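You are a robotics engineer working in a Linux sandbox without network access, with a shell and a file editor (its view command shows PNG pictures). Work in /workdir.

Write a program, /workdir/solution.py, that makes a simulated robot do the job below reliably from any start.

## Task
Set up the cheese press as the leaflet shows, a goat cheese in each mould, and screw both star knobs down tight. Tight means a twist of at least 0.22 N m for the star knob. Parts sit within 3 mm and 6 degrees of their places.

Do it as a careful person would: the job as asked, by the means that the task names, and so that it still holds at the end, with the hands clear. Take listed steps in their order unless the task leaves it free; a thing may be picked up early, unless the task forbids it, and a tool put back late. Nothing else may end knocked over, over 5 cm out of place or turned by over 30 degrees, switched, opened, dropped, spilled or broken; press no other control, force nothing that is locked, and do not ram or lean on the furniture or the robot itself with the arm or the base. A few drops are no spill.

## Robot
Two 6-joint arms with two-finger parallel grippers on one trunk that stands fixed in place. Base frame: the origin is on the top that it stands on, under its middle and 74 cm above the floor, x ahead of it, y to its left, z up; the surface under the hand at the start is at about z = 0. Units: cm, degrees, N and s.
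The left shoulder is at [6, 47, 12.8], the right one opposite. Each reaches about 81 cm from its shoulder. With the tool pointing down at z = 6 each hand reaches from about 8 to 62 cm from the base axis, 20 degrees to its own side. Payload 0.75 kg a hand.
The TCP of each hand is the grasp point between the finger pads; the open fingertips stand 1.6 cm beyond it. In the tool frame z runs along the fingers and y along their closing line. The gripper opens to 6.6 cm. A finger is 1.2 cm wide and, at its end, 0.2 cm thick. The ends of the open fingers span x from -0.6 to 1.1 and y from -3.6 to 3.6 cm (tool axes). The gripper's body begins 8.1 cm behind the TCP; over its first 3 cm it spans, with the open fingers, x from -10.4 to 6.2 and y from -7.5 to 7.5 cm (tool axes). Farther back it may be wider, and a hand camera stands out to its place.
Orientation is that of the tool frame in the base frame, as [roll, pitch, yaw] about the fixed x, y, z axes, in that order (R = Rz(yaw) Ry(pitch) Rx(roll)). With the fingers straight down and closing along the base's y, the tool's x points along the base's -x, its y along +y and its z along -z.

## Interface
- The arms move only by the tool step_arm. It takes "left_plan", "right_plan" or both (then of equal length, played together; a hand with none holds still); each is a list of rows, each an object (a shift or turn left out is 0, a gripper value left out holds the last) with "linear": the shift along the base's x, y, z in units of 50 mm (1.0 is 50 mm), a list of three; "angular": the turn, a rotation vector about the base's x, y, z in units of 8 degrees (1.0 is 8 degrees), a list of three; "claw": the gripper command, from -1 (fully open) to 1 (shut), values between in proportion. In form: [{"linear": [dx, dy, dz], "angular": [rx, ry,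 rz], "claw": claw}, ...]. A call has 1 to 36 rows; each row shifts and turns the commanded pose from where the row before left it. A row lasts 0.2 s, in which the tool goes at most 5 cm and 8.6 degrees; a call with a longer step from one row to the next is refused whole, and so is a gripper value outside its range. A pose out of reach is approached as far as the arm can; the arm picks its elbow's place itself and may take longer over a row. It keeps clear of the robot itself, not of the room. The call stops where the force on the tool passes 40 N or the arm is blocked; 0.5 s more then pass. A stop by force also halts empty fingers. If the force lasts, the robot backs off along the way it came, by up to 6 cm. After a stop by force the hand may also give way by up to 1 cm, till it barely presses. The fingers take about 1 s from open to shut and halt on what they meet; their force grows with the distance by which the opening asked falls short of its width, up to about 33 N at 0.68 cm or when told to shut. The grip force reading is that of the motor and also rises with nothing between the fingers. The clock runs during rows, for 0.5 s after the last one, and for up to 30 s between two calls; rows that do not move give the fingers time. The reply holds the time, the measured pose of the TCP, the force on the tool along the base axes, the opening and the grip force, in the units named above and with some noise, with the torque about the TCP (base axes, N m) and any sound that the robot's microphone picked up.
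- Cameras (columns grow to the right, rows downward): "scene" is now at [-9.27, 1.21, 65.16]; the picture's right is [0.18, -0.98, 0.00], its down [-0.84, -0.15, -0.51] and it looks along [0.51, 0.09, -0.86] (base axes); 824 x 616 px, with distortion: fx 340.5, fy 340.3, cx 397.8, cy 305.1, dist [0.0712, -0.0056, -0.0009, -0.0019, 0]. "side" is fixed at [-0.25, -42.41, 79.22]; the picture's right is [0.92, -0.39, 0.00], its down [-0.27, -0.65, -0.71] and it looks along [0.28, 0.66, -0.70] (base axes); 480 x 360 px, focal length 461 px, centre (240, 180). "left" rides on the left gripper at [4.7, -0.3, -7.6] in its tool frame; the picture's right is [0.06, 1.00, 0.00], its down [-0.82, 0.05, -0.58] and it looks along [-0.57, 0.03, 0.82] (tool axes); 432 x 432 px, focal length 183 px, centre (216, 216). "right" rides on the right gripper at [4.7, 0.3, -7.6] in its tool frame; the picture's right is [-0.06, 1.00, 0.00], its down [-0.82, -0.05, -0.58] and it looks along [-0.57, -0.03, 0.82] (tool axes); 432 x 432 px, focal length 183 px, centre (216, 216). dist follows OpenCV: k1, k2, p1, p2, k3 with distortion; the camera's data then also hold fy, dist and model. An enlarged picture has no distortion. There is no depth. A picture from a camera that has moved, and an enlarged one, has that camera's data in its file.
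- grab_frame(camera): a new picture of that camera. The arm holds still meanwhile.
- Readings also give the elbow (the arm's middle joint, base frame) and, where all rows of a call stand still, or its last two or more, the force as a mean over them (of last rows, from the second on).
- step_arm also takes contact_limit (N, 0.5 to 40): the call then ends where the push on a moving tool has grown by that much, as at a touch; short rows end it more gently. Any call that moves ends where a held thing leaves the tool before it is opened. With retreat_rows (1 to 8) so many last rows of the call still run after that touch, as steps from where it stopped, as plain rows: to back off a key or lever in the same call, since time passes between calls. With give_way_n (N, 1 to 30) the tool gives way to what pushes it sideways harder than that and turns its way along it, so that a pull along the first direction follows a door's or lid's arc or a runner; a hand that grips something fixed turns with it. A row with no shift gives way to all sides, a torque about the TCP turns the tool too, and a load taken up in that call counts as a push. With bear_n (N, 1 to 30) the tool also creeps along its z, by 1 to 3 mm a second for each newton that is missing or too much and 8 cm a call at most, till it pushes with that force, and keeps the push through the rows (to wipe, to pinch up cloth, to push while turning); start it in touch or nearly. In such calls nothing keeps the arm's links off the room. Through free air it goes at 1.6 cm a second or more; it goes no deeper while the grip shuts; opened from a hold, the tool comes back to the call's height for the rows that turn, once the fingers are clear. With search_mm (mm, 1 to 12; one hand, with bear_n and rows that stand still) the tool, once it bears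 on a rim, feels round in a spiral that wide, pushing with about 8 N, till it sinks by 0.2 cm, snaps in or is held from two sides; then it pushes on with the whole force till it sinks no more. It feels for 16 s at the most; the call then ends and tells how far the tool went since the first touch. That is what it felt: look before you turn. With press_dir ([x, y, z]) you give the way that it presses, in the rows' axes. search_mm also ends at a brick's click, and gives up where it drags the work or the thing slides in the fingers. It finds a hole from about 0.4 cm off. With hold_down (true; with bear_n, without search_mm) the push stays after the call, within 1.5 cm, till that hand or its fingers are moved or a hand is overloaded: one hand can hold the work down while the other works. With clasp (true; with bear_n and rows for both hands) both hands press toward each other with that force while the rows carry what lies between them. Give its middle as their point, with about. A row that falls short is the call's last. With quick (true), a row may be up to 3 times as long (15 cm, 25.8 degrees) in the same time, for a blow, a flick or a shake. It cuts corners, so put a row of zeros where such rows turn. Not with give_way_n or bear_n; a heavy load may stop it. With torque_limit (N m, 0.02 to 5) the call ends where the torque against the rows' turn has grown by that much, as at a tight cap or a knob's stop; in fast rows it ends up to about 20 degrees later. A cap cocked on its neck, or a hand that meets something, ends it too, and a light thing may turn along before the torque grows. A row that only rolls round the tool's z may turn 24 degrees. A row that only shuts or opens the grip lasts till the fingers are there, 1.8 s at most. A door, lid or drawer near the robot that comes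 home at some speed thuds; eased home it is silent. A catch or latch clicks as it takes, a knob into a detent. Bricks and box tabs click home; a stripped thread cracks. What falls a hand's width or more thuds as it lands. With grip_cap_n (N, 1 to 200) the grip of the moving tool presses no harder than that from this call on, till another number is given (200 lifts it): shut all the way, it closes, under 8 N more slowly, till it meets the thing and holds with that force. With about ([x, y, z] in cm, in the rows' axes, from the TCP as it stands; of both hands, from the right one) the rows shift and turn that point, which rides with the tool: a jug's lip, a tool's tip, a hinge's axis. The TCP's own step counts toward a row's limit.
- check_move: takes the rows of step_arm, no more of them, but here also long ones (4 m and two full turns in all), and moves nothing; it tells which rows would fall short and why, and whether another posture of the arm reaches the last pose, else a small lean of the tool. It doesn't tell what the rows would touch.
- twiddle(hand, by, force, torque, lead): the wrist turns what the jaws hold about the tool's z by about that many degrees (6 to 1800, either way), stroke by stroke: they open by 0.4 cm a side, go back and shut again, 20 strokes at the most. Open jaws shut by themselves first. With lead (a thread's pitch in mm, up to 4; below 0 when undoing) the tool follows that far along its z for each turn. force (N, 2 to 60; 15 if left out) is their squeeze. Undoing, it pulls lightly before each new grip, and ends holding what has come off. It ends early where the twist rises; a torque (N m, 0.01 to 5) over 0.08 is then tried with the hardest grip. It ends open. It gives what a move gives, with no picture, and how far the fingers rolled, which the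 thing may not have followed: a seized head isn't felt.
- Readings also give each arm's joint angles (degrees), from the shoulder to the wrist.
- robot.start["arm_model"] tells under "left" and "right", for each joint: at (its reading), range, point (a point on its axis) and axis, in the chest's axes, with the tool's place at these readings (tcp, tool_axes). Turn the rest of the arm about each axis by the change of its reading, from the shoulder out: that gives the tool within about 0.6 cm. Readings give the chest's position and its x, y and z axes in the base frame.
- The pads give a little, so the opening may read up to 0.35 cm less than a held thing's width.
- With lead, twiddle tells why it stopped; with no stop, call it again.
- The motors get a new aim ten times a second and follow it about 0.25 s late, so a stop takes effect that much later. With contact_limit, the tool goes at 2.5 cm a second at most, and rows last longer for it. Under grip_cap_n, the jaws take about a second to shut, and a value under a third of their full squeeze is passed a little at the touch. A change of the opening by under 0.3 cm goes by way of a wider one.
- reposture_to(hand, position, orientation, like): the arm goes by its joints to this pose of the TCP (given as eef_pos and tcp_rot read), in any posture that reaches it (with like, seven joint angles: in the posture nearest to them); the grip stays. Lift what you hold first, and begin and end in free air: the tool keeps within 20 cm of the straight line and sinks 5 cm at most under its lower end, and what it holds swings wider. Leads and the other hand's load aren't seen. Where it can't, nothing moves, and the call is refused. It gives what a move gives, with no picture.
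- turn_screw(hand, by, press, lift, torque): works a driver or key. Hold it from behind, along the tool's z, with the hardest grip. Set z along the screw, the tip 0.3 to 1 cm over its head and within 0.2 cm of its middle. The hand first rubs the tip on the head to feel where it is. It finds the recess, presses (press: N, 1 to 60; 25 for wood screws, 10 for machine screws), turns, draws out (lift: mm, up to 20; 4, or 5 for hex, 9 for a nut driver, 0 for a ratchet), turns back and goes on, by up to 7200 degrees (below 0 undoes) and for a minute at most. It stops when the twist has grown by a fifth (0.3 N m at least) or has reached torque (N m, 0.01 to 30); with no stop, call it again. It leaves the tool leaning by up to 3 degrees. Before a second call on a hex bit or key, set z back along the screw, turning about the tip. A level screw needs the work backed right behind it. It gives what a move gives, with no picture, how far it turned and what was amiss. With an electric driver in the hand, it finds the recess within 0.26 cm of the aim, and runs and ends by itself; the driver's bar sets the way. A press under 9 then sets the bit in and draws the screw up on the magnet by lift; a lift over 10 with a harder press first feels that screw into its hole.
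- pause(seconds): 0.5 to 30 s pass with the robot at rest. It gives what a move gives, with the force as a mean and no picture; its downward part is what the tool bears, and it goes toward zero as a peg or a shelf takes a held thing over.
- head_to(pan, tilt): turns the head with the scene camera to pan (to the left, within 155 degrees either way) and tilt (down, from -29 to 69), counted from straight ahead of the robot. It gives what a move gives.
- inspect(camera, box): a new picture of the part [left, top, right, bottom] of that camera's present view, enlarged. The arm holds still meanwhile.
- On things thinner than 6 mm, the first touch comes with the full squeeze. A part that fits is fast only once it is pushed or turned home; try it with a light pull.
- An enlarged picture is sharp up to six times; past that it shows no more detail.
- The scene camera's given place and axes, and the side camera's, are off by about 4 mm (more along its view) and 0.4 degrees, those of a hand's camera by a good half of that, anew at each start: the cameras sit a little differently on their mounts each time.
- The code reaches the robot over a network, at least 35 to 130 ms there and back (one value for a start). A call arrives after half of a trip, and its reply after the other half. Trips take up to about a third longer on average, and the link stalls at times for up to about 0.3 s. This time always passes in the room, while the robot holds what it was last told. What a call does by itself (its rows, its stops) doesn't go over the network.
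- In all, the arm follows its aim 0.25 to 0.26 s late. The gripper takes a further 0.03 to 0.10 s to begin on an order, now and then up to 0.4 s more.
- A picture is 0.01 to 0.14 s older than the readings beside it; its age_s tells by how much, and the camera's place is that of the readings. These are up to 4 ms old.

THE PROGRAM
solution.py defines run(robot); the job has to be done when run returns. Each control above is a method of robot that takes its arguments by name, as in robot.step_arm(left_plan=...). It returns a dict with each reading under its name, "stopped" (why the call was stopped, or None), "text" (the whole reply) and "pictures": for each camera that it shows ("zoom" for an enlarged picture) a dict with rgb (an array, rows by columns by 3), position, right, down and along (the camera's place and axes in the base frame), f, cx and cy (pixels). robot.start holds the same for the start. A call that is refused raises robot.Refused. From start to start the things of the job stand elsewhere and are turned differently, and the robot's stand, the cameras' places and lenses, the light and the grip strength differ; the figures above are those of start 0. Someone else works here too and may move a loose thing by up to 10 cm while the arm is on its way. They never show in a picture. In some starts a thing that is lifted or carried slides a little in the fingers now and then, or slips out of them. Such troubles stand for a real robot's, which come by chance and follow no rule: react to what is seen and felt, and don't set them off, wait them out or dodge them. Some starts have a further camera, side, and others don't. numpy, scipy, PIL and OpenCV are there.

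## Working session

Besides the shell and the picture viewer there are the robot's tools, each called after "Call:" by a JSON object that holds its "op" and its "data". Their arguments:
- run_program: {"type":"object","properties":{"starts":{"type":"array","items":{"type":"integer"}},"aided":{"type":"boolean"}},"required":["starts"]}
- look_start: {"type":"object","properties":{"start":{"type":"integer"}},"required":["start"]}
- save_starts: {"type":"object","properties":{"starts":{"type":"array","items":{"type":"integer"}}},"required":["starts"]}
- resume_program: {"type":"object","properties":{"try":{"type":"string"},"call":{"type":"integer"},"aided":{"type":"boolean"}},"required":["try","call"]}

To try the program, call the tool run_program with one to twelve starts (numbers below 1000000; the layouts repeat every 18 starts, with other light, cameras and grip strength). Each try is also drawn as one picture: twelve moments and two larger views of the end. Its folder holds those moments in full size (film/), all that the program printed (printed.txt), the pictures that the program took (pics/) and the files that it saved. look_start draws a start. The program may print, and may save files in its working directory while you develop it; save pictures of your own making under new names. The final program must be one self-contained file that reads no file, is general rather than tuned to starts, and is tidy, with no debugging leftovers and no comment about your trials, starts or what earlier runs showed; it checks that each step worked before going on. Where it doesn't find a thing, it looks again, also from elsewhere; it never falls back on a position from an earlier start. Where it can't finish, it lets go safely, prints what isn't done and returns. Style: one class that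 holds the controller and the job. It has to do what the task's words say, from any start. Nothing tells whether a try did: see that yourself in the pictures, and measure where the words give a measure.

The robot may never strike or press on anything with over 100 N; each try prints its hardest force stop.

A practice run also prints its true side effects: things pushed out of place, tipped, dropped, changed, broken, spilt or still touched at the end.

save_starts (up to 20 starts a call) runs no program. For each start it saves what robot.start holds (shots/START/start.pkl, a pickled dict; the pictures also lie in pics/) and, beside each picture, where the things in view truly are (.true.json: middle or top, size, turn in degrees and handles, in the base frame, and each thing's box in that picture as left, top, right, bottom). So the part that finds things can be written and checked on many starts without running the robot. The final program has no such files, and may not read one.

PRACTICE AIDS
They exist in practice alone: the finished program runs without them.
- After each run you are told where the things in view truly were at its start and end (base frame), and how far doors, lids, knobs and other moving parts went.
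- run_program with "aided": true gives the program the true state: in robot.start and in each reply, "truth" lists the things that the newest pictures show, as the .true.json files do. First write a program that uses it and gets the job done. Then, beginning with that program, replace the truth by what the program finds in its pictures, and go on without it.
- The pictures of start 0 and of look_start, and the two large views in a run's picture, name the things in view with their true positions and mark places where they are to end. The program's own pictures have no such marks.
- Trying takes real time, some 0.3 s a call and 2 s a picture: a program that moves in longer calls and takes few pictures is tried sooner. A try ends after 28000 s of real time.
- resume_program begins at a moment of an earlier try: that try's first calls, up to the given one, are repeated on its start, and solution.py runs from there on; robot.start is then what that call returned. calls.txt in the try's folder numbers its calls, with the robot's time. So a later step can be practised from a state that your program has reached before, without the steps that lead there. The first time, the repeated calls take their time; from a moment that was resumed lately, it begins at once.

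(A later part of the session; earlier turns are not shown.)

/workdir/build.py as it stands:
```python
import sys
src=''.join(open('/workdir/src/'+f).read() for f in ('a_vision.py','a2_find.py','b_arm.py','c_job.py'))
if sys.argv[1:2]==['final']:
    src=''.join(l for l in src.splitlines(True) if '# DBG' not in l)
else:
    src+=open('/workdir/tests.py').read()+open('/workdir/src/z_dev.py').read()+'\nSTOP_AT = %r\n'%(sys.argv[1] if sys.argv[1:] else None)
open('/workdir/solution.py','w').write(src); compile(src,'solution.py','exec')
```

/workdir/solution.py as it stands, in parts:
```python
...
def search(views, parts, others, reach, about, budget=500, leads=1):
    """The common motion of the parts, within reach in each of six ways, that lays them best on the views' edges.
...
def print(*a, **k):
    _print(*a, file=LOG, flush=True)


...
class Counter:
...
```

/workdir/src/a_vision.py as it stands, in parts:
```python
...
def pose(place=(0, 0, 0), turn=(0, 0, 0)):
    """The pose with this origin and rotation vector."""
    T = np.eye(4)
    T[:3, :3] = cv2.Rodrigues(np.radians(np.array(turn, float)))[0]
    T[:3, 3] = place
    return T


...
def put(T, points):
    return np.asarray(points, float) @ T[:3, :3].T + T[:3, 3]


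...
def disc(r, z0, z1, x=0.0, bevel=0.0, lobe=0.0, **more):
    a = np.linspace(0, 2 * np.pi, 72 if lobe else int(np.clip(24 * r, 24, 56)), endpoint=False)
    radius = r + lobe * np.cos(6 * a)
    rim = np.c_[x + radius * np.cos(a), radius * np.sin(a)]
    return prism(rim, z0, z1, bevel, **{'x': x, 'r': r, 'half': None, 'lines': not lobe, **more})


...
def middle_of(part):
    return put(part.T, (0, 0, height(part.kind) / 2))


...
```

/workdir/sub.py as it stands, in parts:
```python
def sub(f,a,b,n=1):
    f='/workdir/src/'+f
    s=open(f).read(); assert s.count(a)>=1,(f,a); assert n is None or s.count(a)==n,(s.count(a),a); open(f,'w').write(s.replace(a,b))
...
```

```bash
cd /workdir; cp -r src src_027; python3 build.py final; wc solution.py; sed -n 1,430p solution.py
```

```text
  2063  13793 104213 solution.py
"""Sets up the cheese press: plate, moulds, cheeses, followers, bar, collars, springs, collars and knobs.

The parts are found by fitting their outlines to the pictures. The same fits tell where each hand truly is
and how a part lies in the fingers. Lengths are in cm, angles in degrees; a pose is a 4 x 4 matrix.
"""
import itertools
from types import SimpleNamespace as Record

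import cv2
import numpy as np
from scipy.linalg import block_diag
from scipy.spatial.transform import Rotation

# ---------------------------------------------------------------- poses


def pose(place=(0, 0, 0), turn=(0, 0, 0)):
    """The pose with this origin and rotation vector."""
    T = np.eye(4)
    T[:3, :3] = cv2.Rodrigues(np.radians(np.array(turn, float)))[0]
    T[:3, 3] = place
    return T


def inv(T):
    return np.linalg.inv(T)


def put(T, points):
    return np.asarray(points, float) @ T[:3, :3].T + T[:3, 3]


def shifted(T, step):
    return pose(step) @ T


def moved(T, step, about=None):
    """T after a shift step[:3] and a turn step[3:] about its own origin or a given point."""
    about = T[:3, 3] if about is None else about
    return pose(about + step[:3], step[3:]) @ pose(-about) @ T


def gap(A, B):
    """The shift and turn that take A to B."""
    return np.r_[B[:3, 3] - A[:3, 3], Rotation.from_matrix(B[:3, :3] @ A[:3, :3].T).as_rotvec(degrees=True)]


def norm(v):
    return float(np.linalg.norm(v))


def yaw_of(T):
    return float(np.degrees(np.arctan2(T[1, 0], T[0, 0])))


def tilt_of(T):
    return float(np.degrees(np.arccos(np.clip(T[2, 2], -1, 1))))


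def upright(T, place):
    """The pose at this place that stands upright and faces the way that T does."""
    return pose(place, (0, 0, yaw_of(T)))


def wrap(angle, period=360):
    return (angle + period / 2) % period - period / 2


# ---------------------------------------------------------------- the shapes of the parts


def prism(rim, z0, z1, bevel, **more):
    """An upright solid with this outline. Its edges are drawn a little inside where they are rounded."""
    along = np.roll(rim, -1, 0) - np.roll(rim, 1, 0)
    along /= np.linalg.norm(along, axis=1, keepdims=True)
    fields = dict(bore=0, sign=1, lines=True, feet=True, creases=True, solid=True, weight=1.0)
    return Record(rim=rim, out=along[:, ::-1] * [1, -1], z0=z0, z1=z1, inset=0.29 * bevel, **{**fields, **more})


def disc(r, z0, z1, x=0.0, bevel=0.0, lobe=0.0, **more):
    a = np.linspace(0, 2 * np.pi, 72 if lobe else int(np.clip(24 * r, 24, 56)), endpoint=False)
    radius = r + lobe * np.cos(6 * a)
    rim = np.c_[x + radius * np.cos(a), radius * np.sin(a)]
    return prism(rim, z0, z1, bevel, **{'x': x, 'r': r, 'half': None, 'lines': not lobe, **more})


def block(hx, hy, z0, z1, x=0.0, bevel=0.0, **more):
    u = np.linspace(-1, 1, max(5, int(2.2 * hx)) + 2)[1:-1] * hx
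    v = np.linspace(-1, 1, max(5, int(3.0 * hy)) + 2)[1:-1] * hy
    sides = [np.c_[u, 0 * u - hy], np.c_[0 * v + hx, v], np.c_[-u, 0 * u + hy], np.c_[0 * v - hx, -v]]
    solid = prism(np.vstack(sides) + [x, 0], z0, z1, bevel, x=x, r=None, half=(hx, hy), lines=False, **more)
    solid.out = np.vstack([np.tile(n, (len(s), 1)) for s, n in zip(sides, [(0, -1), (1, 0), (0, 1), (-1, 0)])])
    return solid


def ring(r, z, x=0.0, **more):
    """The rim of a hole or a face: an edge without a solid."""
    return disc(r, z, z, x, solid=False, lines=False, feet=False, **{'sign': 0, **more})


def flat(corners, z):
    """A chain of edges at the height z, drawn with its solid on the left."""
    sides = [np.linspace(a, b, int(3 * norm(np.subtract(b, a))) + 9)[1:-1] for a, b in zip(corners, corners[1:])]
    chain = prism(np.vstack(sides), z, z, 0, x=0, r=None, solid=False, lines=False, feet=False)
    chain.out = np.vstack([np.tile((s[1] - s[0])[::-1] * [1, -1] / norm(s[1] - s[0]), (len(s), 1)) for s in sides])
    return chain


BASE_TOP, ROD_X, ROD_TOP, POCKET_X, OPEN = 2.35, 13.5, 18.6, 6.6, 6.6
STAIRS = [*range(13), 14, 16, 19, 23, 28]
SHAPES = {
    'base': [block(16, 5.5, 0, BASE_TOP, bevel=0.28, creases=False)]
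    + [disc(0.385, 3.0, 16.2, s * ROD_X, sign=0, feet=False, creases=False, weight=0.3) for s in (-1, 1)]
    + [disc(0.385, 16.2, ROD_TOP - 0.1, s * ROD_X, sign=0, feet=False, creases=False) for s in (-1, 1)],
    'plate': [block(11, 3.1, 0, 1.08)] + [ring(2.66, 1.08, k * POCKET_X) for k in (-1, 0, 1)]
    + [block(0.25, 1.4, 1.0, 3.0, s * 10.75, bevel=0.1, feet=False, weight=0.0) for s in (-1, 1)],
    'mould': [disc(2.6, 0, 5.6, bore=2.4, sign=0, bevel=0.05, creases=False), ring(2.37, 5.6, sign=1)],
    'mouth': [ring(2.37, 5.6, sign=1)],
    'cheese': [disc(2.15, 0, 3.8, bevel=0.2, sign=0)],
    'follower': [disc(2.25, 0, 0.75, bevel=0.15, creases=False), disc(0.85, 0.75, 4, bevel=0.1, feet=False, sign=0, weight=0.4)],
    'bar': [block(15.5, 1.7, 0, 1.56)] + [ring(0.46, 1.56, s * ROD_X, weight=1.6) for s in (-1, 1)],
    'collar': [disc(1.39, 0, 0.75, bevel=0.05, creases=False), ring(0.45, 0.75)],
    'spring': [disc(0.88, 0, 3.5, bevel=0.15, creases=False), ring(0.58, 3.4)],
    'knob': [disc(1.75, 1.35, 2.22, lobe=0.19, bevel=0.1, creases=False), disc(0.8, 0, 1.3, weight=0.0),
             disc(0.9, 2.22, 2.4, weight=0.0)],
    'board': [block(12.5, 4.28, 0, 1.12, bevel=0.3, creases=False)],
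    'turret': [disc(11, 0, 2.5, weight=0.0), disc(6.5, 2.5, 16, weight=0.0)],
    'trunk': [disc(5, 0, 4, weight=0.0), disc(2.5, 4, 13, weight=0.0)],
    'leaflet': [block(10, 22, z0, z1, 9.7 + 0.5 * z0, weight=0.0) for z0, z1 in zip(STAIRS, STAIRS[1:])],
    'sheet': [flat([(12, 21), (0, 21), (0, -21), (12, -21)], 0)],
    'fingers': [flat([(1.25, 0.35), (0.85, 1.55), (-0.2, 1.55), (-0.9, -3.1)], s * OPEN / 2) for s in (-1, 1)],
}
# The mix of log red, green and blue in which a part stands out, and the contrast that makes a clear edge.
TINTS = {
    'base': ((1, -0.6, -0.4), 0.10), 'bar': ((1, -0.6, -0.4), 0.10), 'plate': ((-1, 0.8, 0.2), 0.25),
    'mould': ((-0.3, -0.4, -0.3), 0.12), 'cheese': ((1, 0.3, -1), 0.2), 'follower': ((0.4, 0.6, -1), 0.3),
    'collar': ((-0.4, -0.4, -0.2), 0.2), 'knob': ((-0.4, -0.4, -0.2), 0.2), 'spring': ((1, -1, 0), 0.3),
    'board': ((-1, 0, 1), 0.3), 'sheet': ((-0.3, 0.3, 0.7), 0.1), 'fingers': ((-0.4, -0.4, -0.2), 0.3),
    'mouth': ((-0.3, -0.4, -0.3), 0.2),
}
LONG, ON_ROD, REVERSIBLE = ('plate', 'bar'), ('collar', 'spring', 'knob'), ('cheese', 'bar', 'collar', 'spring')
SYMMETRY = {'base': 180, 'plate': 180, 'bar': 180, 'board': 180, 'knob': 60}


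def new_part(kind, T, state='loose'):
    """A part is loose where it stands on the table or the board, and stray where it lies in any other way."""
    return Record(kind=kind, T=T, state=state, score=0.0, shown=0.0, checked=False)


def height(kind):
    return max(s.z1 for s in SHAPES[kind])


def middle_of(part):
    return put(part.T, (0, 0, height(part.kind) / 2))


def overturned(part):
    """The pose of a part with its foot and top exchanged."""
    return part.T @ pose((0, 0, height(part.kind)), (180, 0, 0))


def rims(solid):
    return np.vstack([np.c_[solid.rim, np.full(len(solid.rim), z)] for z in (solid.z0, solid.z1)])


def edges_of(part, eye):
    """Points on the edges that face the eye: place, tangent, outward direction, sign and weight of each."""
    eye = put(inv(part.T), eye)
    rows = []

    def add(points, tangent, out, sign, weight, keep):
        n = len(points)
        rows.append(np.c_[points, np.broadcast_to(tangent, (n, 3)), np.broadcast_to(out, (n, 3)),
                          np.broadcast_to(sign, n), np.broadcast_to(weight, n)][keep])

    for s in SHAPES[part.kind]:
        if not s.weight:
            continue
        n = len(s.rim)
        facing = ((eye[:2] - s.rim) * s.out).sum(1) > 0
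        tangent = np.c_[-s.out[:, 1], s.out[:, 0], np.zeros(n)]
        for z, up in ((s.z1, 1), (s.z0, -1))[:1 + s.feet]:
            face = (eye[2] - z) * up > 0
            points = np.c_[s.rim - s.inset * s.out, np.full(n, z - up * s.inset)]
            if not s.solid:
                add(points, tangent, np.c_[s.out, np.zeros(n)], s.sign, s.weight, np.full(n, face or not s.r))
                continue
            out = np.c_[s.out, np.full(n, up)]
            add(points, tangent, out, s.sign, s.weight, facing != face)
            add(points, tangent, out, 0, 0.4 * s.weight, facing & face & s.creases)
        way = eye[:2] - (s.x, 0)
        if s.lines and norm(way) > 1.05 * s.r:
            z = np.linspace(s.z0, s.z1, int(np.clip(5 * (s.z1 - s.z0), 3, 14)) + 2)[1:-1]
            for side in (-1, 1):
                a = np.arctan2(way[1], way[0]) + side * np.arccos(s.r / norm(way))
                out = np.array([np.cos(a), np.sin(a), 0])
                add(np.outer(z, (0, 0, 1)) + s.r * out + (s.x, 0, 0), (0, 0, 1), out, s.sign, s.weight, z == z)
    E = np.vstack(rows)
    R = part.T[:3, :3]
    return np.c_[put(part.T, E[:, :3]), E[:, 3:6] @ R.T, E[:, 6:9] @ R.T, E[:, 9:]]


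def hides(part, points, eye, margin):
    """Which of the points the part, grown by the margin, hides from the eye."""
    back = inv(part.T)
    P = put(back, points)
    D = put(back, eye) - P
    D[np.abs(D) < 1e-6] = 1e-6
    hidden = np.zeros(len(P), bool)
    for s in SHAPES[part.kind]:
        if not s.solid:
            continue
        Q = P - (s.x, 0, 0)
        slack = margin - s.inset
        spans = [(2, s.z0 - min(slack, 0), s.z1 + min(slack, 0))]
        if s.half:
            spans += [(k, -s.half[k] - slack, s.half[k] + slack) for k in (0, 1)]
        t0, t1 = np.zeros(len(P)), np.ones(len(P))
        for k, low, high in spans:
            a, b = (low - Q[:, k]) / D[:, k], (high - Q[:, k]) / D[:, k]
            t0, t1 = np.maximum(t0, np.minimum(a, b)), np.minimum(t1, np.maximum(a, b))
        hit = t0 < t1
        if s.r:
            def off(t):
                return np.hypot(Q[:, 0] + t * D[:, 0], Q[:, 1] + t * D[:, 1])
            nearest = -(Q[:, :2] * D[:, :2]).sum(1) / (D[:, :2] ** 2).sum(1)
            hit &= (off(np.clip(nearest, t0, t1)) < s.r + slack) & (np.maximum(off(t0), off(t1)) > s.bore - slack)
        hidden |= hit
    return hidden


# ---------------------------------------------------------------- pictures


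def new_view(picture):
    """A picture with its camera; the pose's axes are the picture's right, its down and the line of sight."""
    u, _, vt = np.linalg.svd(np.array([picture['right'], picture['down'], picture['along']], float).T)
    T = pose(picture['position'])
    T[:3, :3] = u @ vt
    rgb = cv2.GaussianBlur(np.asarray(picture['rgb'], np.float32), (0, 0), 0.8)
    return Record(T=T, f=picture['f'], centre=np.array([picture['cx'], picture['cy']]) - 0.5, rgb=rgb,
                  log=np.log(rgb + 12), free=np.ones(rgb.shape[:2], np.uint8))


def project(view, points):
    q = (np.asarray(points, float) - view.T[:3, 3]) @ view.T[:3, :3]
    return q[..., :2] / np.maximum(q[..., 2:], 0.1) * view.f + view.centre


def on_level(view, pixels, z):
    """Where the lines of sight of these pixels meet the height z."""
    pixels = np.asarray(pixels, float)
    rays = np.concatenate([(pixels - view.centre) / view.f, np.ones(pixels.shape[:-1] + (1,))], -1) @ view.T[:3, :3].T
    return view.T[:3, 3] + rays * ((z - view.T[2, 3]) / np.minimum(rays[..., 2:], -1e-3))


def sample(image, pixels):
    """The image's values at a two-dimensional array of places."""
    pixels = np.clip(pixels, -9, 9999).astype(np.float32)
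    return cv2.remap(image, pixels[..., 0], pixels[..., 1], cv2.INTER_LINEAR, borderMode=cv2.BORDER_REPLICATE)


def in_view(view, pixels, border=3):
    h, w = view.free.shape
    u, v = np.rint(np.clip(pixels, -9, 9999)).astype(int).T
    inside = (u >= border) & (u < w - border) & (v >= border) & (v < h - border)
    return (inside & (view.free[np.clip(v, 0, h - 1), np.clip(u, 0, w - 1)] > 0)).T


def outline(view, part, others=()):
    """The edge points of a part that the view shows, with their pixels and outward normals in the picture."""
    eye = view.T[:3, 3]
    E = edges_of(part, eye)
    E = E[in_view(view, project(view, E[:, :3])) & ((E[:, :3] - eye) @ view.T[:3, 2] > 1)]
    for other in others:
        if len(E):
            E = E[~hides(other, E[:, :3], eye, -0.04 if other is part else 0.12)]
    P = E[:, :3]
    uv = project(view, P)
    along = project(view, P + 0.01 * E[:, 3:6]) - uv
    n = along[:, ::-1] * [1, -1] / (np.linalg.norm(along, axis=1, keepdims=True) + 1e-9)
    n *= np.where(((project(view, P + 0.01 * E[:, 6:9]) - uv) * n).sum(1) < 0, -1, 1)[:, None]
    return Record(P=P, uv=uv, n=n, sign=E[:, 9], weight=E[:, 10])


def contrast(view, kind, line, at, width):
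    """How clear an edge there is at each of the places tried for each point of the outline: up to 1."""
    mix, clear = TINTS[kind]
    step = sample(view.log, at - width * line.n[:, None]) - sample(view.log, at + width * line.n[:, None])
    signed = np.clip(step @ np.float32(mix) / clear, -0.5, 1)
    step = np.abs(step)
    any_way = np.minimum(np.maximum(np.maximum(step[..., 0], step[..., 1]), step[..., 2]) / 0.16, 1) * 1.3 - 0.3
    return np.where(line.sign[:, None] > 0, signed, any_way) * in_view(view, at, 0)


def search(views, parts, others, reach, about, budget=500, leads=1):
    """The common motion of the parts, within reach in each of six ways, that lays them best on the views' edges.

    It goes from coarse to fine, follows so many leads, and gives the motion as a pose and the outlines' match there.
    """
    lines = [(view, p.kind, outline(view, p, others)) for view in views for p in parts]
    stride = 1 + sum(len(line.P) for *_, line in lines) // 300
    lines = [(view, kind, Record(**{k: v[::stride] for k, v in vars(line).items()}))
             for view, kind, line in lines if len(line.P) > 3]
    length = max(sum(line.weight.sum() for *_, line in lines), 12)
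    ways = np.flatnonzero(reach)

    def refine(motion, reach, leads):
        nudged = [moved(motion, 0.01 * np.eye(6)[k], about) for k in ways]
        flows = []
        for view, _, line in lines:
            line.uv = project(view, put(motion, line.P))
            flows.append(np.stack([project(view, put(T, line.P)) - line.uv for T in nudged], 1) * 100)
        pace = np.sqrt(np.median((np.vstack(flows) ** 2).sum(2), 0)) + 1e-6
        width = 1.3
        while np.prod(2 * np.ceil(reach * pace / width) + 1) > budget:
            width *= 1.15
        axes = [np.linspace(-r, r, 2 * int(np.ceil(r * p / width)) + 1) for r, p in zip(reach, pace)]
        steps = np.stack(np.meshgrid(*axes), -1).reshape(-1, len(ways))
        total = sum(line.weight @ contrast(view, kind, line, line.uv[:, None] + steps @ flow, max(1.5, 0.8 * width))
                    for (view, kind, line), flow in zip(lines, flows)) / length
        doubts, results = 0.02 * ((steps / reach) ** 2).sum(1), []
        for _ in range(leads if width > 1.6 else 1):
            k = (total - doubts).argmax()
            result = moved(motion, steps[k] @ np.eye(6)[ways], about), float(total[k])
            if width > 1.6:
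                result = refine(result[0], np.minimum(0.7 * reach, 1.4 * width / pace), 1)
            results.append((result[1] - doubts[k], result))
            doubts[(np.abs(steps - steps[k]) * pace < 1.6 * width).all(1)] = 9
        return max(results, key=lambda pair: pair[0])[1]
    return refine(np.eye(4), np.array(reach, float)[ways], leads) if lines else (np.eye(4), 0.0)


def nearest_edges(view, kind, line, reach):
    """For each point of the outline, how far along its normal the picture's edge lies, and how clear it is."""
    s = np.arange(-reach - 1.5, reach + 1.6, 0.5)
    at = line.uv[:, None] + s[:, None] * line.n[:, None]
    side = (line.n[:, ::-1] * [1, -1])[:, None]
    profile = (sample(view.rgb, at - side) + sample(view.rgb, at) + sample(view.rgb, at + side)) / 3
    slope = np.linalg.norm(profile[:, 3:-1] - profile[:, 1:-3], axis=2)
    log = np.log(profile + 12)
    step = log[:, :-6] - log[:, 6:]
    mix, clear = TINTS[kind]
    clarity = np.where(line.sign[:, None] > 0, step @ np.float32(mix) / clear, np.abs(step).max(2) / 0.12)
    a, b, c = slope[:, :-2], slope[:, 1:-1], slope[:, 2:]
    merit = (b >= a) & (b >= c) & (clarity > 0.3)
    merit = merit * np.sqrt(b * np.clip(clarity, 0, 1.5)) * np.exp(-0.7 * (s[3:-3] / reach) ** 2)
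    pick = np.arange(len(merit)), merit.argmax(1)
    a, b, c = a[pick], b[pick], c[pick]
    offset = s[3:-3][pick[1]] + np.clip(0.25 * (a - c) / np.minimum(a - 2 * b + c, -1e-3), -0.5, 0.5)
    return offset, np.clip(clarity[pick], 0, 1) * (merit[pick] > 0)


def spread(shift, turn):
    """The covariance of a pose with these standard deviations, each given for all three axes or for each one."""
    return np.diag(np.r_[np.broadcast_to(shift, 3), np.broadcast_to(turn, 3)].astype(float) ** 2)


FIXED = spread(0, 0)


def on_table(kind, shift):
    """The covariance of a part that stands on a level surface."""
    return spread((shift, shift, 0), (0, 0, (kind in SYMMETRY) * shift * (30 if kind == 'knob' else 5)))


def fit(views, parts, others=(), camera=FIXED, reaches=(4, 2.5, 2), off=()):
    """Moves parts, and the views' common camera, till the outlines lie on the pictures' edges.

    parts holds pairs of a part and its covariance; off tells how far the camera, and then each part, already is from
    where it was expected. Each part gets a score: the share of its outline that was found. The new covariance of
    the camera and of each part is returned.
    """
    doubt = block_diag(camera, *(doubt for _, doubt in parts))
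    free = np.diag(doubt) > 0
    prior = inv(doubt[np.ix_(free, free)])
    total = np.r_[off, np.zeros(len(free) - len(off))]
    for reach in reaches:
        A, residuals, sigmas, weights, owners, shown = [], [], [], [], [], []
        for view, (k, (part, _)) in itertools.product(views, enumerate(parts)):
            eye, R = view.T[:3, 3], view.T[:3, :3]
            line = outline(view, part, others)
            part.score = part.shown = 0.0
            if not len(line.P):
                continue
            offset, clarity = nearest_edges(view, part.kind, line, reach)
            q = (line.P - eye) @ R
            scale = view.f / q[:, 2]
            g = np.c_[line.n, -(line.n * q[:, :2]).sum(1) / q[:, 2]] * scale[:, None] @ R.T
            rows = np.zeros((len(g), len(free)))
            rows[:, :6] = -np.c_[g, np.radians(np.cross(line.P - eye, g))]
            rows[:, 6 * k + 6:6 * k + 12] = np.c_[g, np.radians(np.cross(line.P - part.T[:3, 3], g))]
            A.append(rows[:, free])
            residuals.append(offset)
            sigmas.append(np.hypot(0.35, 0.012 * scale))
            weights.append(line.weight * clarity)
            shown.append(line.weight)
            owners.append(np.full(len(g), k))
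        if not A:
            break
        A, (r, sigma, weight, owner, shown) = np.vstack(A), map(np.concatenate, (residuals, sigmas, weights, owners, shown))
        step = np.zeros(len(free))
        for softness in np.linspace(reach / 2, 0, 6) if free.any() else ():
            w = weight / (1 + ((r - A @ step[free]) / (1.3 * sigma + softness)) ** 2) ** 2 / (2 * sigma) ** 2
            doubt[np.ix_(free, free)] = left = inv((A.T * w) @ A + prior)
            step[free] = left @ (A.T @ (w * r) - prior @ total[free])
        total += step
        for view in views:
            view.T = moved(view.T, step[:6])
        found = np.minimum(2 * weight, shown) * (np.abs(r - A @ step[free]) < 0.3 + 1.5 * sigma)
        for k, (part, _) in enumerate(parts):
            part.T = moved(part.T, step[6 * k + 6:6 * k + 12])
            part.shown = float(shown[owner == k].sum())
            part.score = float(found[owner == k].sum() / max(part.shown, 12))
    return [doubt[k:k + 6, k:k + 6] for k in range(0, len(doubt), 6)]


def share_found(parts):
    """The share of these parts' outlines that their last fit found."""
    return sum(p.score * p.shown for p in parts) / max(sum(p.shown for p in parts), 12)


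def settle_on(views, part, others, reach, turn=0.0):
    """Slides and turns a standing part to where the views show it; gives the match of its outline."""
    turn = 30 if part.kind == 'knob' else turn * (part.kind in SYMMETRY)
    motion, match = search(views, [part], others, (reach, reach, 0, 0, 0, turn), part.T[:3, 3], 1500 if turn else 500)
    part.T = motion @ part.T
    return match
```

```bash
cd /workdir; cat src/b_arm.py; cat build.py
```

```text
# ---------------------------------------------------------------- the arms

JOINTS = [0, 1, 3, 4, 5, 6]
# How far an arm may differ from its readings: the joints' zeros, the sag of three joints, the arm's place and lean,
# and last a shift and turn of the tool that hold only near its present pose.
ARM_SPREAD = np.r_[[2.0, 2.0, 2.5, 3.5, 3.5, 3.5], [0.7, 1.5, 0.7], [0.5, 0.5, 0.4, 0.3, 0.3], [0.17] * 3, [0.35] * 3]


def new_arm(name, model, chest):
    axes = np.array(model['axis'], float)[JOINTS]
    tool = pose(model['tcp'])
    tool[:3, :3] = Rotation.from_matrix(np.array(model['tool_axes']).T).as_matrix()
    points = np.array(model['point'], float)[JOINTS]
    limits = np.array(model['range'], float)[JOINTS] + (3, -3)
    limits[[2, 4], 0] = 26, 18
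    return Record(name=name, axes=axes / np.linalg.norm(axes, axis=1, keepdims=True), points=points, chest=pose(chest),
                  tool=tool, at=np.array(model['at'], float)[JOINTS], limits=limits, shoulder=points[1] + chest,
                  wrist=put(inv(tool), points[4]), errors=np.zeros(len(ARM_SPREAD)),
                  doubt=np.diag(ARM_SPREAD ** 2), seen=tool, lead=np.zeros(6), mount=None, calibrated=False,
                  shut=False, held=None, grip=None)


def chain(arm, q):
    """The tool's pose as it is read at these joint angles, and each joint's axis and place."""
    T, axes, points = arm.chest, [], []
    for axis, point, angle in zip(arm.axes, arm.points, q - arm.at):
        axes.append(T[:3, :3] @ axis)
        points.append(T[:3, :3] @ point + T[:3, 3])
        step = pose(turn=axis * angle)
        step[:3, 3] = point - step[:3, :3] @ point
        T = T @ step
    return T @ arm.tool, np.array(axes), np.array(points)


def loads(arm, q):
    """How heavily the arm's weight bears on each joint."""
    T, axes, points = chain(arm, q)
    levers = np.array([points[0], points[2] + points[4] - points[1], points[4], T[:3, 3], T[:3, 3], points[5]]) - points
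    return (levers[:, 0] * axes[:, 1] - levers[:, 1] * axes[:, 0]) / 30


def true_pose(arm, q=None, errors=None):
    """Where the tool truly is, now or at these joint readings."""
    q, e = arm.q if q is None else q, arm.errors if errors is None else errors
    T, _, points = chain(arm, q + e[:6] + loads(arm, q) * (0, e[6], e[7], 0, e[8], 0))
    return moved(moved(T, np.r_[e[9:14], 0], points[0]), e[14:])


def expect(arm, mount):
    """The pose of a thing that rides on the tool, how it depends on the arm's errors, and its covariance."""
    tool = true_pose(arm)
    fade = np.r_[np.ones(14), np.full(6, 0.95 * np.exp(-norm(gap(arm.seen, tool) / np.repeat((20, 90), 3))))]
    arm.doubt = arm.doubt * np.outer(fade, fade) + np.diag(ARM_SPREAD ** 2 * (1.0001 - fade ** 2))
    arm.errors = arm.errors * fade
    arm.seen, T = tool, true_pose(arm) @ mount
    H = np.stack([gap(T, true_pose(arm, errors=arm.errors + 0.01 * e) @ mount) * 100 for e in np.eye(len(fade))], 1)
    return Record(T=T, H=H, doubt=H @ arm.doubt @ H.T, mount=mount)


def learn(arm, expected, seen, doubt):
    """Updates the arm's errors from the pose in which such a thing was seen, and the covariance that is left."""
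    gain = arm.doubt @ expected.H.T @ inv(expected.doubt)
    arm.errors = arm.errors + gain @ gap(expected.T, seen)
    arm.doubt = arm.doubt - gain @ (expected.doubt - doubt) @ gain.T
    arm.seen = seen @ inv(expected.mount)
    for _ in range(2):
        arm.errors[14:] += gap(true_pose(arm), arm.seen)


def joints_for(arm, goal, q, as_read=False):
    """The joint readings, near q, that bring the tool to the goal; None where it is out of reach."""
    q = np.array(q, float)
    for _ in range(14):
        T, axes, points = chain(arm, q)
        miss = gap(T if as_read else true_pose(arm, q), goal)
        if norm(miss[:3]) < 0.003 and norm(miss[3:]) < 0.015:
            return q
        J = np.c_[np.radians(np.cross(axes, T[:3, 3] - points)), axes].T
        step = np.linalg.solve(J.T @ J + 1e-5 * np.eye(6), J.T @ miss)
        q = q + step * min(1, 30 / np.abs(step).max())
        if not as_read:
            q = np.clip(q, *arm.limits.T)
    return None


def facing_down(place, yaw):
    return pose(place, (0, 0, yaw)) @ pose(turn=(0, 180, 0))


def posture_for(arm, goal):
    """A first guess at the joint angles for a pose with the fingers pointing down."""
    way = put(goal, arm.wrist) - arm.shoulder
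    heading = np.degrees(np.arctan2(way[1], way[0]))
    return np.array([heading * arm.axes[0, 2], 10, 80, 0, 90, wrap(yaw_of(goal) - heading - 180) * -arm.axes[0, 2]])


def posture_at(arm, goal):
    """The joint readings for a pose with the fingers pointing more or less down; None where it is out of reach."""
    return joints_for(arm, goal, posture_for(arm, goal))


def straight_yaw(arm, place):
    """The yaw of a part at this place that the hand faces with its wrist not rolled."""
    way = place - arm.shoulder
    yaw = np.degrees(np.arctan2(way[1], way[0]))
    q = posture_at(arm, facing_down(place + (0, 0, 4), yaw))
    return yaw if q is None else yaw + q[5] * arm.axes[0, 2]


def strain(arm, tool, rise):
    """How awkward a pose is: for the stretch that it takes above it, the wrist's roll and the arm's own turret."""
    wrist = put(tool, arm.wrist) - arm.shoulder
    stretch, roll = norm(wrist + (0, 0, rise)), abs(posture_for(arm, tool)[5])
    tip = norm((tool[:3, 3] - arm.shoulder)[:2])
    room = min(tip - 12.4, 0.63 * tip + 0.37 * norm(wrist[:2]) - 13.7) - 0.07 * min(roll, 60)
    return (max(stretch - 52, 0) / 4) ** 2 + 99 * (stretch > 60) + (roll / 110) ** 4 + 3 * max(1.5 - room, 0) ** 2


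def play_of(arm, q):
    """By how much each joint trails its command through friction, and how far the arm's weight takes it beyond."""
    lever = norm((chain(arm, q)[0][:3, 3] - arm.shoulder)[:2])
    return np.array([0.12, 0.017 * lever, 0.4, 0.09, 0.15, 0.07]), loads(arm, q) * (0, 0.5, 0.43, 1.25, 1.15, 0)


def forearm(arm, q):
    """Points along the underside of the forearm."""
    points = chain(arm, q)[2]
    return (np.linspace(points[4], points[2], 12)[:8, None] + [(-2, 0, -3), (2, 0, -3), (0, -2, -3), (0, 2, -3)]).reshape(-1, 3)


# ---------------------------------------------------------------- the hand and the room that it needs

TIP, PAD_X, LENS = 1.55, 0.3, (4.7, 0, -7.6)
# Cross-sections of a finger in the tool frame: z, least and greatest x, thickness.
FINGER = np.array([(-7.4, -2.3, 2.9, 2.6), (-5.5, -2.3, 2.9, 2.6), (-3.4, -1.2, 2.7, 1.9), (-1.0, -0.7, 1.7, 1.1),
                   (TIP, -0.25, 0.9, 0.22)])


def slab(x0, x1, y, front, back):
    """Points on the front and back of a box in the tool frame."""
    return [(u, v, z) for z, pitch in ((front, 1), (back, 2.5)) for u in np.linspace(x0, x1, int((x1 - x0) / pitch) + 2)
            for v in np.linspace(-y, y, int(2 * y / pitch) + 2)]


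BODY = np.array(slab(-3.3, 3.3, 3.9, -7.4, -11) + slab(-2.45, 2.45, 7.4, -7.4, -11) + slab(3.4, 6.3, 0.99, -6.6, -9)
                + slab(-11.2, -3.3, 2.45, -9.3, -15) + slab(-2.9, 2.9, 2.9, -15, -20))


def finger_points(opening, side, z):
    x0, x1, thick = (np.interp(z, FINGER[:, 0], column) for column in FINGER[:, 1:].T)
    return np.vstack([np.c_[x, side * (opening / 2 + y), z] for x in (x0, (x0 + x1) / 2, x1) for y in (0 * thick, thick)])


def hand_points(opening):
    z = np.linspace(FINGER[0, 0], TIP, 12)
    return np.vstack([BODY, finger_points(opening, -1, z), finger_points(opening, 1, z)])


def mask_hand(view, opening):
    """Marks what the fingers and their rail cover in a view whose world is the tool's frame."""
    rail = np.array([(-6, y, z) for z in (-5.6, -7.3) for y in (-15, 15)])
    cover(view, [rail] + [finger_points(opening, side, FINGER[1:, 0]) for side in (-1, 1)])


def mask_arm(view, arm):
    """Marks what an arm covers."""
    joints, cube = chain(arm, arm.q)[2][[1, 2, 4]], np.array(list(itertools.product((-3, 3), repeat=3)))
    links = [np.vstack([a + cube, b + cube]) for a, b in zip(joints, joints[1:])]
    cover(view, links + [put(true_pose(arm), hand_points(arm.opening))])


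def clearances(points, parts):
    """For each solid of the parts and each set of points, how far they are apart. Height above counts threefold."""
    rows = [np.full(len(points), np.inf)]
    for part in parts:
        gaps, tops = beside(part, points)
        room = np.hypot(np.maximum(gaps, 0), 3 * np.maximum(points[..., 2] - tops[:, None, None], 0)).min(2)
        rows.append(room.min(0) if part.kind == 'leaflet' else room)
    return np.vstack(rows)


def lifts(points, parts, margin):
    """By how much each set of points has to rise to pass over the table and the parts."""
    need = 1.0 - points[..., 2]
    for part in parts:
        gaps, tops = beside(part, points)
        need = np.maximum(need, np.where(gaps < margin, tops[:, None, None] + 1.4 - points[..., 2], 0).max(0))
    return np.maximum(need.max(1), 0)


def arch(heights):
    """The lowest curve without dips that lies over these heights."""
    n = len(heights)
    curve = np.array(heights, float)
    for i in range(n):
        for j in range(i + 2, n):
            curve[i:j + 1] = np.maximum(curve[i:j + 1], np.linspace(heights[i], heights[j], j - i + 1))
    return curve


# For each kind: its width between the pads, and the heights above its foot of the fingertips and of the pinch.
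GRIPS = {'plate': (6.2, 0.5, 0.8), 'mould': (5.2, 3.2, 4.1), 'cheese': (4.3, 2.3, 3.0), 'follower': (1.7, 1.9, 2.8),
         'bar': (3.4, 0.25, 0.9), 'collar': (2.8, 0.12, 0.45), 'spring': (1.8, 1.6, 2.4), 'knob': (3.8, 1.0, 1.8)}
SQUEEZE = dict(plate=25, mould=14, cheese=5, follower=20, bar=33, collar=20, spring=14, knob=33)
# The tilt from which a part safely falls upright.
RIGHTS_FROM = dict(plate=0, mould=22, cheese=25, follower=35, bar=0, collar=40, spring=12, knob=8)


def fingertips(tool, kind):
    """The corners of the fingertips of a hand that is shut on a part."""
    return put(tool, [(x, y * GRIPS[kind][0] / 2, TIP) for x in FINGER[-1, 1:3] for y in (-1, 1)])


def back_of(part):
    """Where a fingertip that comes down over a part's middle meets it."""
    if part.kind == 'plate':
        return put(part.T, (0, 0, 0.42))
    column = middle_of(part) + np.outer(np.arange(0, 4, 0.05), (0, 0, 1))
    return column[hides(part, column[:-1], column[0] + (0, 0, 50), 0).sum()]


def gape_for(kind):
    return min(GRIPS[kind][0] + (0.9 if kind == 'bar' else 1.4), OPEN)


def grip_of(kind, lean, side=0):
    """The tool's pose in the frame of a part that it holds, leaning about the closing line and sideways."""
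    _, tips, pinch = GRIPS[kind]
    pad = 0 if kind == 'knob' else PAD_X + 0.4 * (lean > 0)
    T = pose((0, 0, pinch), (side, 0, 0)) @ pose(turn=(0, 180 + lean, 0)) @ pose((-pad, 0, pinch - tips - TIP))
    return shifted(T, (0, 0, tips - fingertips(T, kind)[:, 2].min()))


def waist_grip(kind, lean):
    """A slanting grip across the middle of a round part, with which the hand can tilt it."""
    waist = GRIPS[kind][2] if kind in ('follower', 'knob') else height(kind) / 2
    depth = min(GRIPS[kind][0] / 4, 0.9 if abs(lean) < 90 else height(kind) - waist)
    T = pose((0, 0, waist), (0, 180 + lean, 0)) @ pose((-PAD_X, 0, depth - TIP))
    return shifted(T, (0, 0, min(height(kind) - 0.1 - fingertips(T, kind)[:, 2].max(), 0) * (abs(lean) > 90)))


def grips_for(kind, on_table, tilt):
    """The grips that suit a part which is tilted that far, each with a cost."""
    leans = {'knob': (0, -10, -20) if on_table else (0,), 'bar': (0, -8, -16, -24, -32)}.get(kind, (0, -10, -20, -30, 15, 22))
    sides = (0, -5, 5, -9, 9) if kind == 'bar' else (0,)
    grips = [((lean / 15) ** 2 + (side / 10) ** 2, grip_of(kind, lean, side)) for lean in leans for side in sides]
    if tilt > 15 and on_table and kind not in LONG:
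        leans = (132, 138, 144) if tilt > 140 and kind not in REVERSIBLE else (42, 50, 58, 66, 78)
        grips += [(2, waist_grip(kind, way * lean)) for way in (-1, 1) for lean in leans]
    return grips


def tipped(kind, grip):
    """The pose in which a part is set on the table: on its edge, where the hand would else lean too far.

    A part that was taken upside down is first laid on its side.
    """
    lean = np.degrees(np.arctan2(-grip[0, 2], -grip[2, 2]))
    most = RIGHTS_FROM[kind] if abs(lean) < 110 else 98
    part = new_part(kind, pose(turn=(0, -np.clip(lean - np.clip(lean, -32, 32), -most, most), 0)))
    return shifted(part.T, (0, 0, -lowest(part)))


def askew(grip):
    """Whether a held part lies off the axis that the wrist rolls about."""
    return norm(grip[:2, 3]) > 0.3 or tilt_of(grip) < 174
import sys
src=''.join(open('/workdir/src/'+f).read() for f in ('a_vision.py','a2_find.py','b_arm.py','c_job.py'))
if sys.argv[1:2]==['final']:
    src=''.join(l for l in src.splitlines(True) if '# DBG' not in l)
else:
    src+=open('/workdir/tests.py').read()+open('/workdir/src/z_dev.py').read()+'\nSTOP_AT = %r\n'%(sys.argv[1] if sys.argv[1:] else None)
open('/workdir/solution.py','w').write(src); compile(src,'solution.py','exec')
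```

```bash
cd /workdir; python3 - <<'E'
import ast,re,collections
s=open('solution.py').read(); t=ast.parse(s)
words=collections.Counter(re.findall(r'[A-Za-z_]\w*',s))
for n in ast.walk(t):
    if isinstance(n,(ast.FunctionDef,ast.ClassDef)) and words[n.name]<2: print('unused def',n.name)
for n in t.body:
    if isinstance(n,ast.Assign):
        for x in ast.walk(n.targets[0]):
            if isinstance(x,ast.Name) and words[x.id]<2: print('unused const',x.id)
for f in ast.walk(t):
    if isinstance(f,ast.FunctionDef):
        st={x.id for x in ast.walk(f) if isinstance(x,ast.Name) and isinstance(x.ctx,ast.Store)}|{a.arg for a in f.args.args}
        ld={x.id for x in ast.walk(f) if isinstance(x,ast.Name) and isinstance(x.ctx,ast.Load)}
        u=st-ld-{'_','self'}
        if u: print(f.name,u)
print(max(len(l) for l in s.split('\n')), [i+1 for i,l in enumerate(s.split('\n')) if len(l)>128])
print([l for l in s.split('\n') if re.search(r'self\.(log|draw|record|trouble|checkpoint)\b|print\(|open\(',l)])
print([l.strip() for l in s.split('\n') if l.strip().startswith('#') and '-----' not in l])
E
head -12 runs/027_start142/calls.txt | cut -c1-250; ls runs/027_start142; df -h /workdir | tail -1; du -sh runs
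```

```text
unused def run
unused def __init__
134 [120, 656, 1055, 1726, 1915]
["            print(f'Trouble: {mishap}.')", "            print('Not done: the hands are not clear.')", "            print(f'Not done: {item}.')"]
['# The mix of log red, green and blue in which a part stands out, and the contrast that makes a clear edge.', "# Colours against the table's, in log units: brightness, red over green, yellow over blue.", '# For each kind, in the order of search: its colour, and the height at which that fills its footprint.', '# The colours that a part may also show: a pale one with the light on its side, a knob on its hub.', '# The tilts in which a lost part of each kind is looked for.', '# The tilts in which a toppled part comes to rest on a level surface.', "# How far an arm may differ from its readings: the joints' zeros, the sag of three joints, the arm's place and lean,", '# and last a shift and turn of the tool that hold only near its present pose.', '# Cross-sections of a finger in the tool frame: z, least and greatest x, thickness.', '# For each kind: its width between the pads, and the heights above its foot of the fingertips and of the pinch.', '# The tilt from which a part safely falls upright.', '# Offsets along and across the press, and turns, with which a part is offered to its slot.', "# Where a knob touches its rod, as a distance and a direction from the rod's middle: first on the rim, then ring by ring.", "# From the hand, a shift of the bar along its length can't be told from a slight tilt."]
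1 3.0 s step_arm
2 9.1 s step_arm
3 10.2 s head_to
4 10.2 s grab_frame
5 10.3 s inspect
6 10.4 s inspect
7 15.2 s inspect
8 15.3 s inspect
9 15.7 s inspect
10 15.8 s inspect
11 18.1 s pause
12 19.5 s step_arm
calls.txt
ck
film
film.png
log.txt
ov
pics
plays.pkl
printed.txt
solution.py
/dev/vda        252G   12G   70G  14% /
9.4G	runs
```

```bash
cd /workdir; for n in 120 656 1055 1726 1915; do sed -n ${n}p solution.py; done; awk 'length>124' solution.py | wc -l
```

```text
    'follower': [disc(2.25, 0, 0.75, bevel=0.15, creases=False), disc(0.85, 0.75, 4, bevel=0.1, feet=False, sign=0, weight=0.4)],
            rested.T = search(views, [rested], around + [rested], (0.5, 0.5, 0, 0, 0, 25), middle_of(rested), 800, 2)[0] @ rested.T
PROBES = [(0.45, 90), (0, 0), *((0.18, a) for a in (180, 120, 240, 0, 60, 300)), (0, 0), *((0.34, a) for a in range(0, 360, 33))]
        steps = np.array([[put(pose(turn=(0, 0, angle)), (far, 0, 0))] for far in (0, 1.5, 3, 4.5, 6) for angle in range(0, 360, 30)])
        """Rolls the wrist alone toward the end of its clockwise (1) or anticlockwise (-1) sweep; tells whether it went freely."""
14
```

```bash
cd /workdir; cat > e68.py <<'E'
from sub import sub
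sub('a_vision.py',"""    'follower': [disc(2.25, 0, 0.75, bevel=0.15, creases=False), disc(0.85, 0.75, 4, bevel=0.1, feet=False, sign=0, weight=0.4)],""",
"""    'follower': [disc(2.25, 0, 0.75, bevel=0.15, creases=False),
                 disc(0.85, 0.75, 4, bevel=0.1, feet=False, sign=0, weight=0.4)],""")
sub('a2_find.py',"""            rested.T = search(views, [rested], around + [rested], (0.5, 0.5, 0, 0, 0, 25), middle_of(rested), 800, 2)[0] @ rested.T
""","""            motion = search(views, [rested], around + [rested], (0.5, 0.5, 0, 0, 0, 25), middle_of(rested), 800, 2)[0]
            rested.T = motion @ rested.T
""")
sub('c_job.py',"""(0, 0), *((0.34, a) for a in range(0, 360, 33))]""","""(0, 0),
          *((0.34, a) for a in range(0, 360, 33))]""")
sub('c_job.py',"""        steps = np.array([[put(pose(turn=(0, 0, angle)), (far, 0, 0))] for far in (0, 1.5, 3, 4.5, 6) for angle in range(0, 360, 30)])""",
"""        steps = np.array([[put(pose(turn=(0, 0, angle)), (far, 0, 0))]
                          for far in (0, 1.5, 3, 4.5, 6) for angle in range(0, 360, 30)])""")
sub('c_job.py','''"""Rolls the wrist alone toward the end of its clockwise (1) or anticlockwise (-1) sweep; tells whether it went freely."""''',
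'''"""Rolls the wrist toward the end of its clockwise (1) or anticlockwise (-1) sweep; tells whether it went freely."""''')
E
python3 e68.py && python3 build.py final && cp solution.py final_028.py && cp -r src src_028 && md5sum solution.py && tail -5 solution.py
```

```text
a74bdf3784f7a8992e85416f98f7465c  solution.py
            print(f'Not done: {item}.')


def run(robot):
    CheesePress(robot).work()
```

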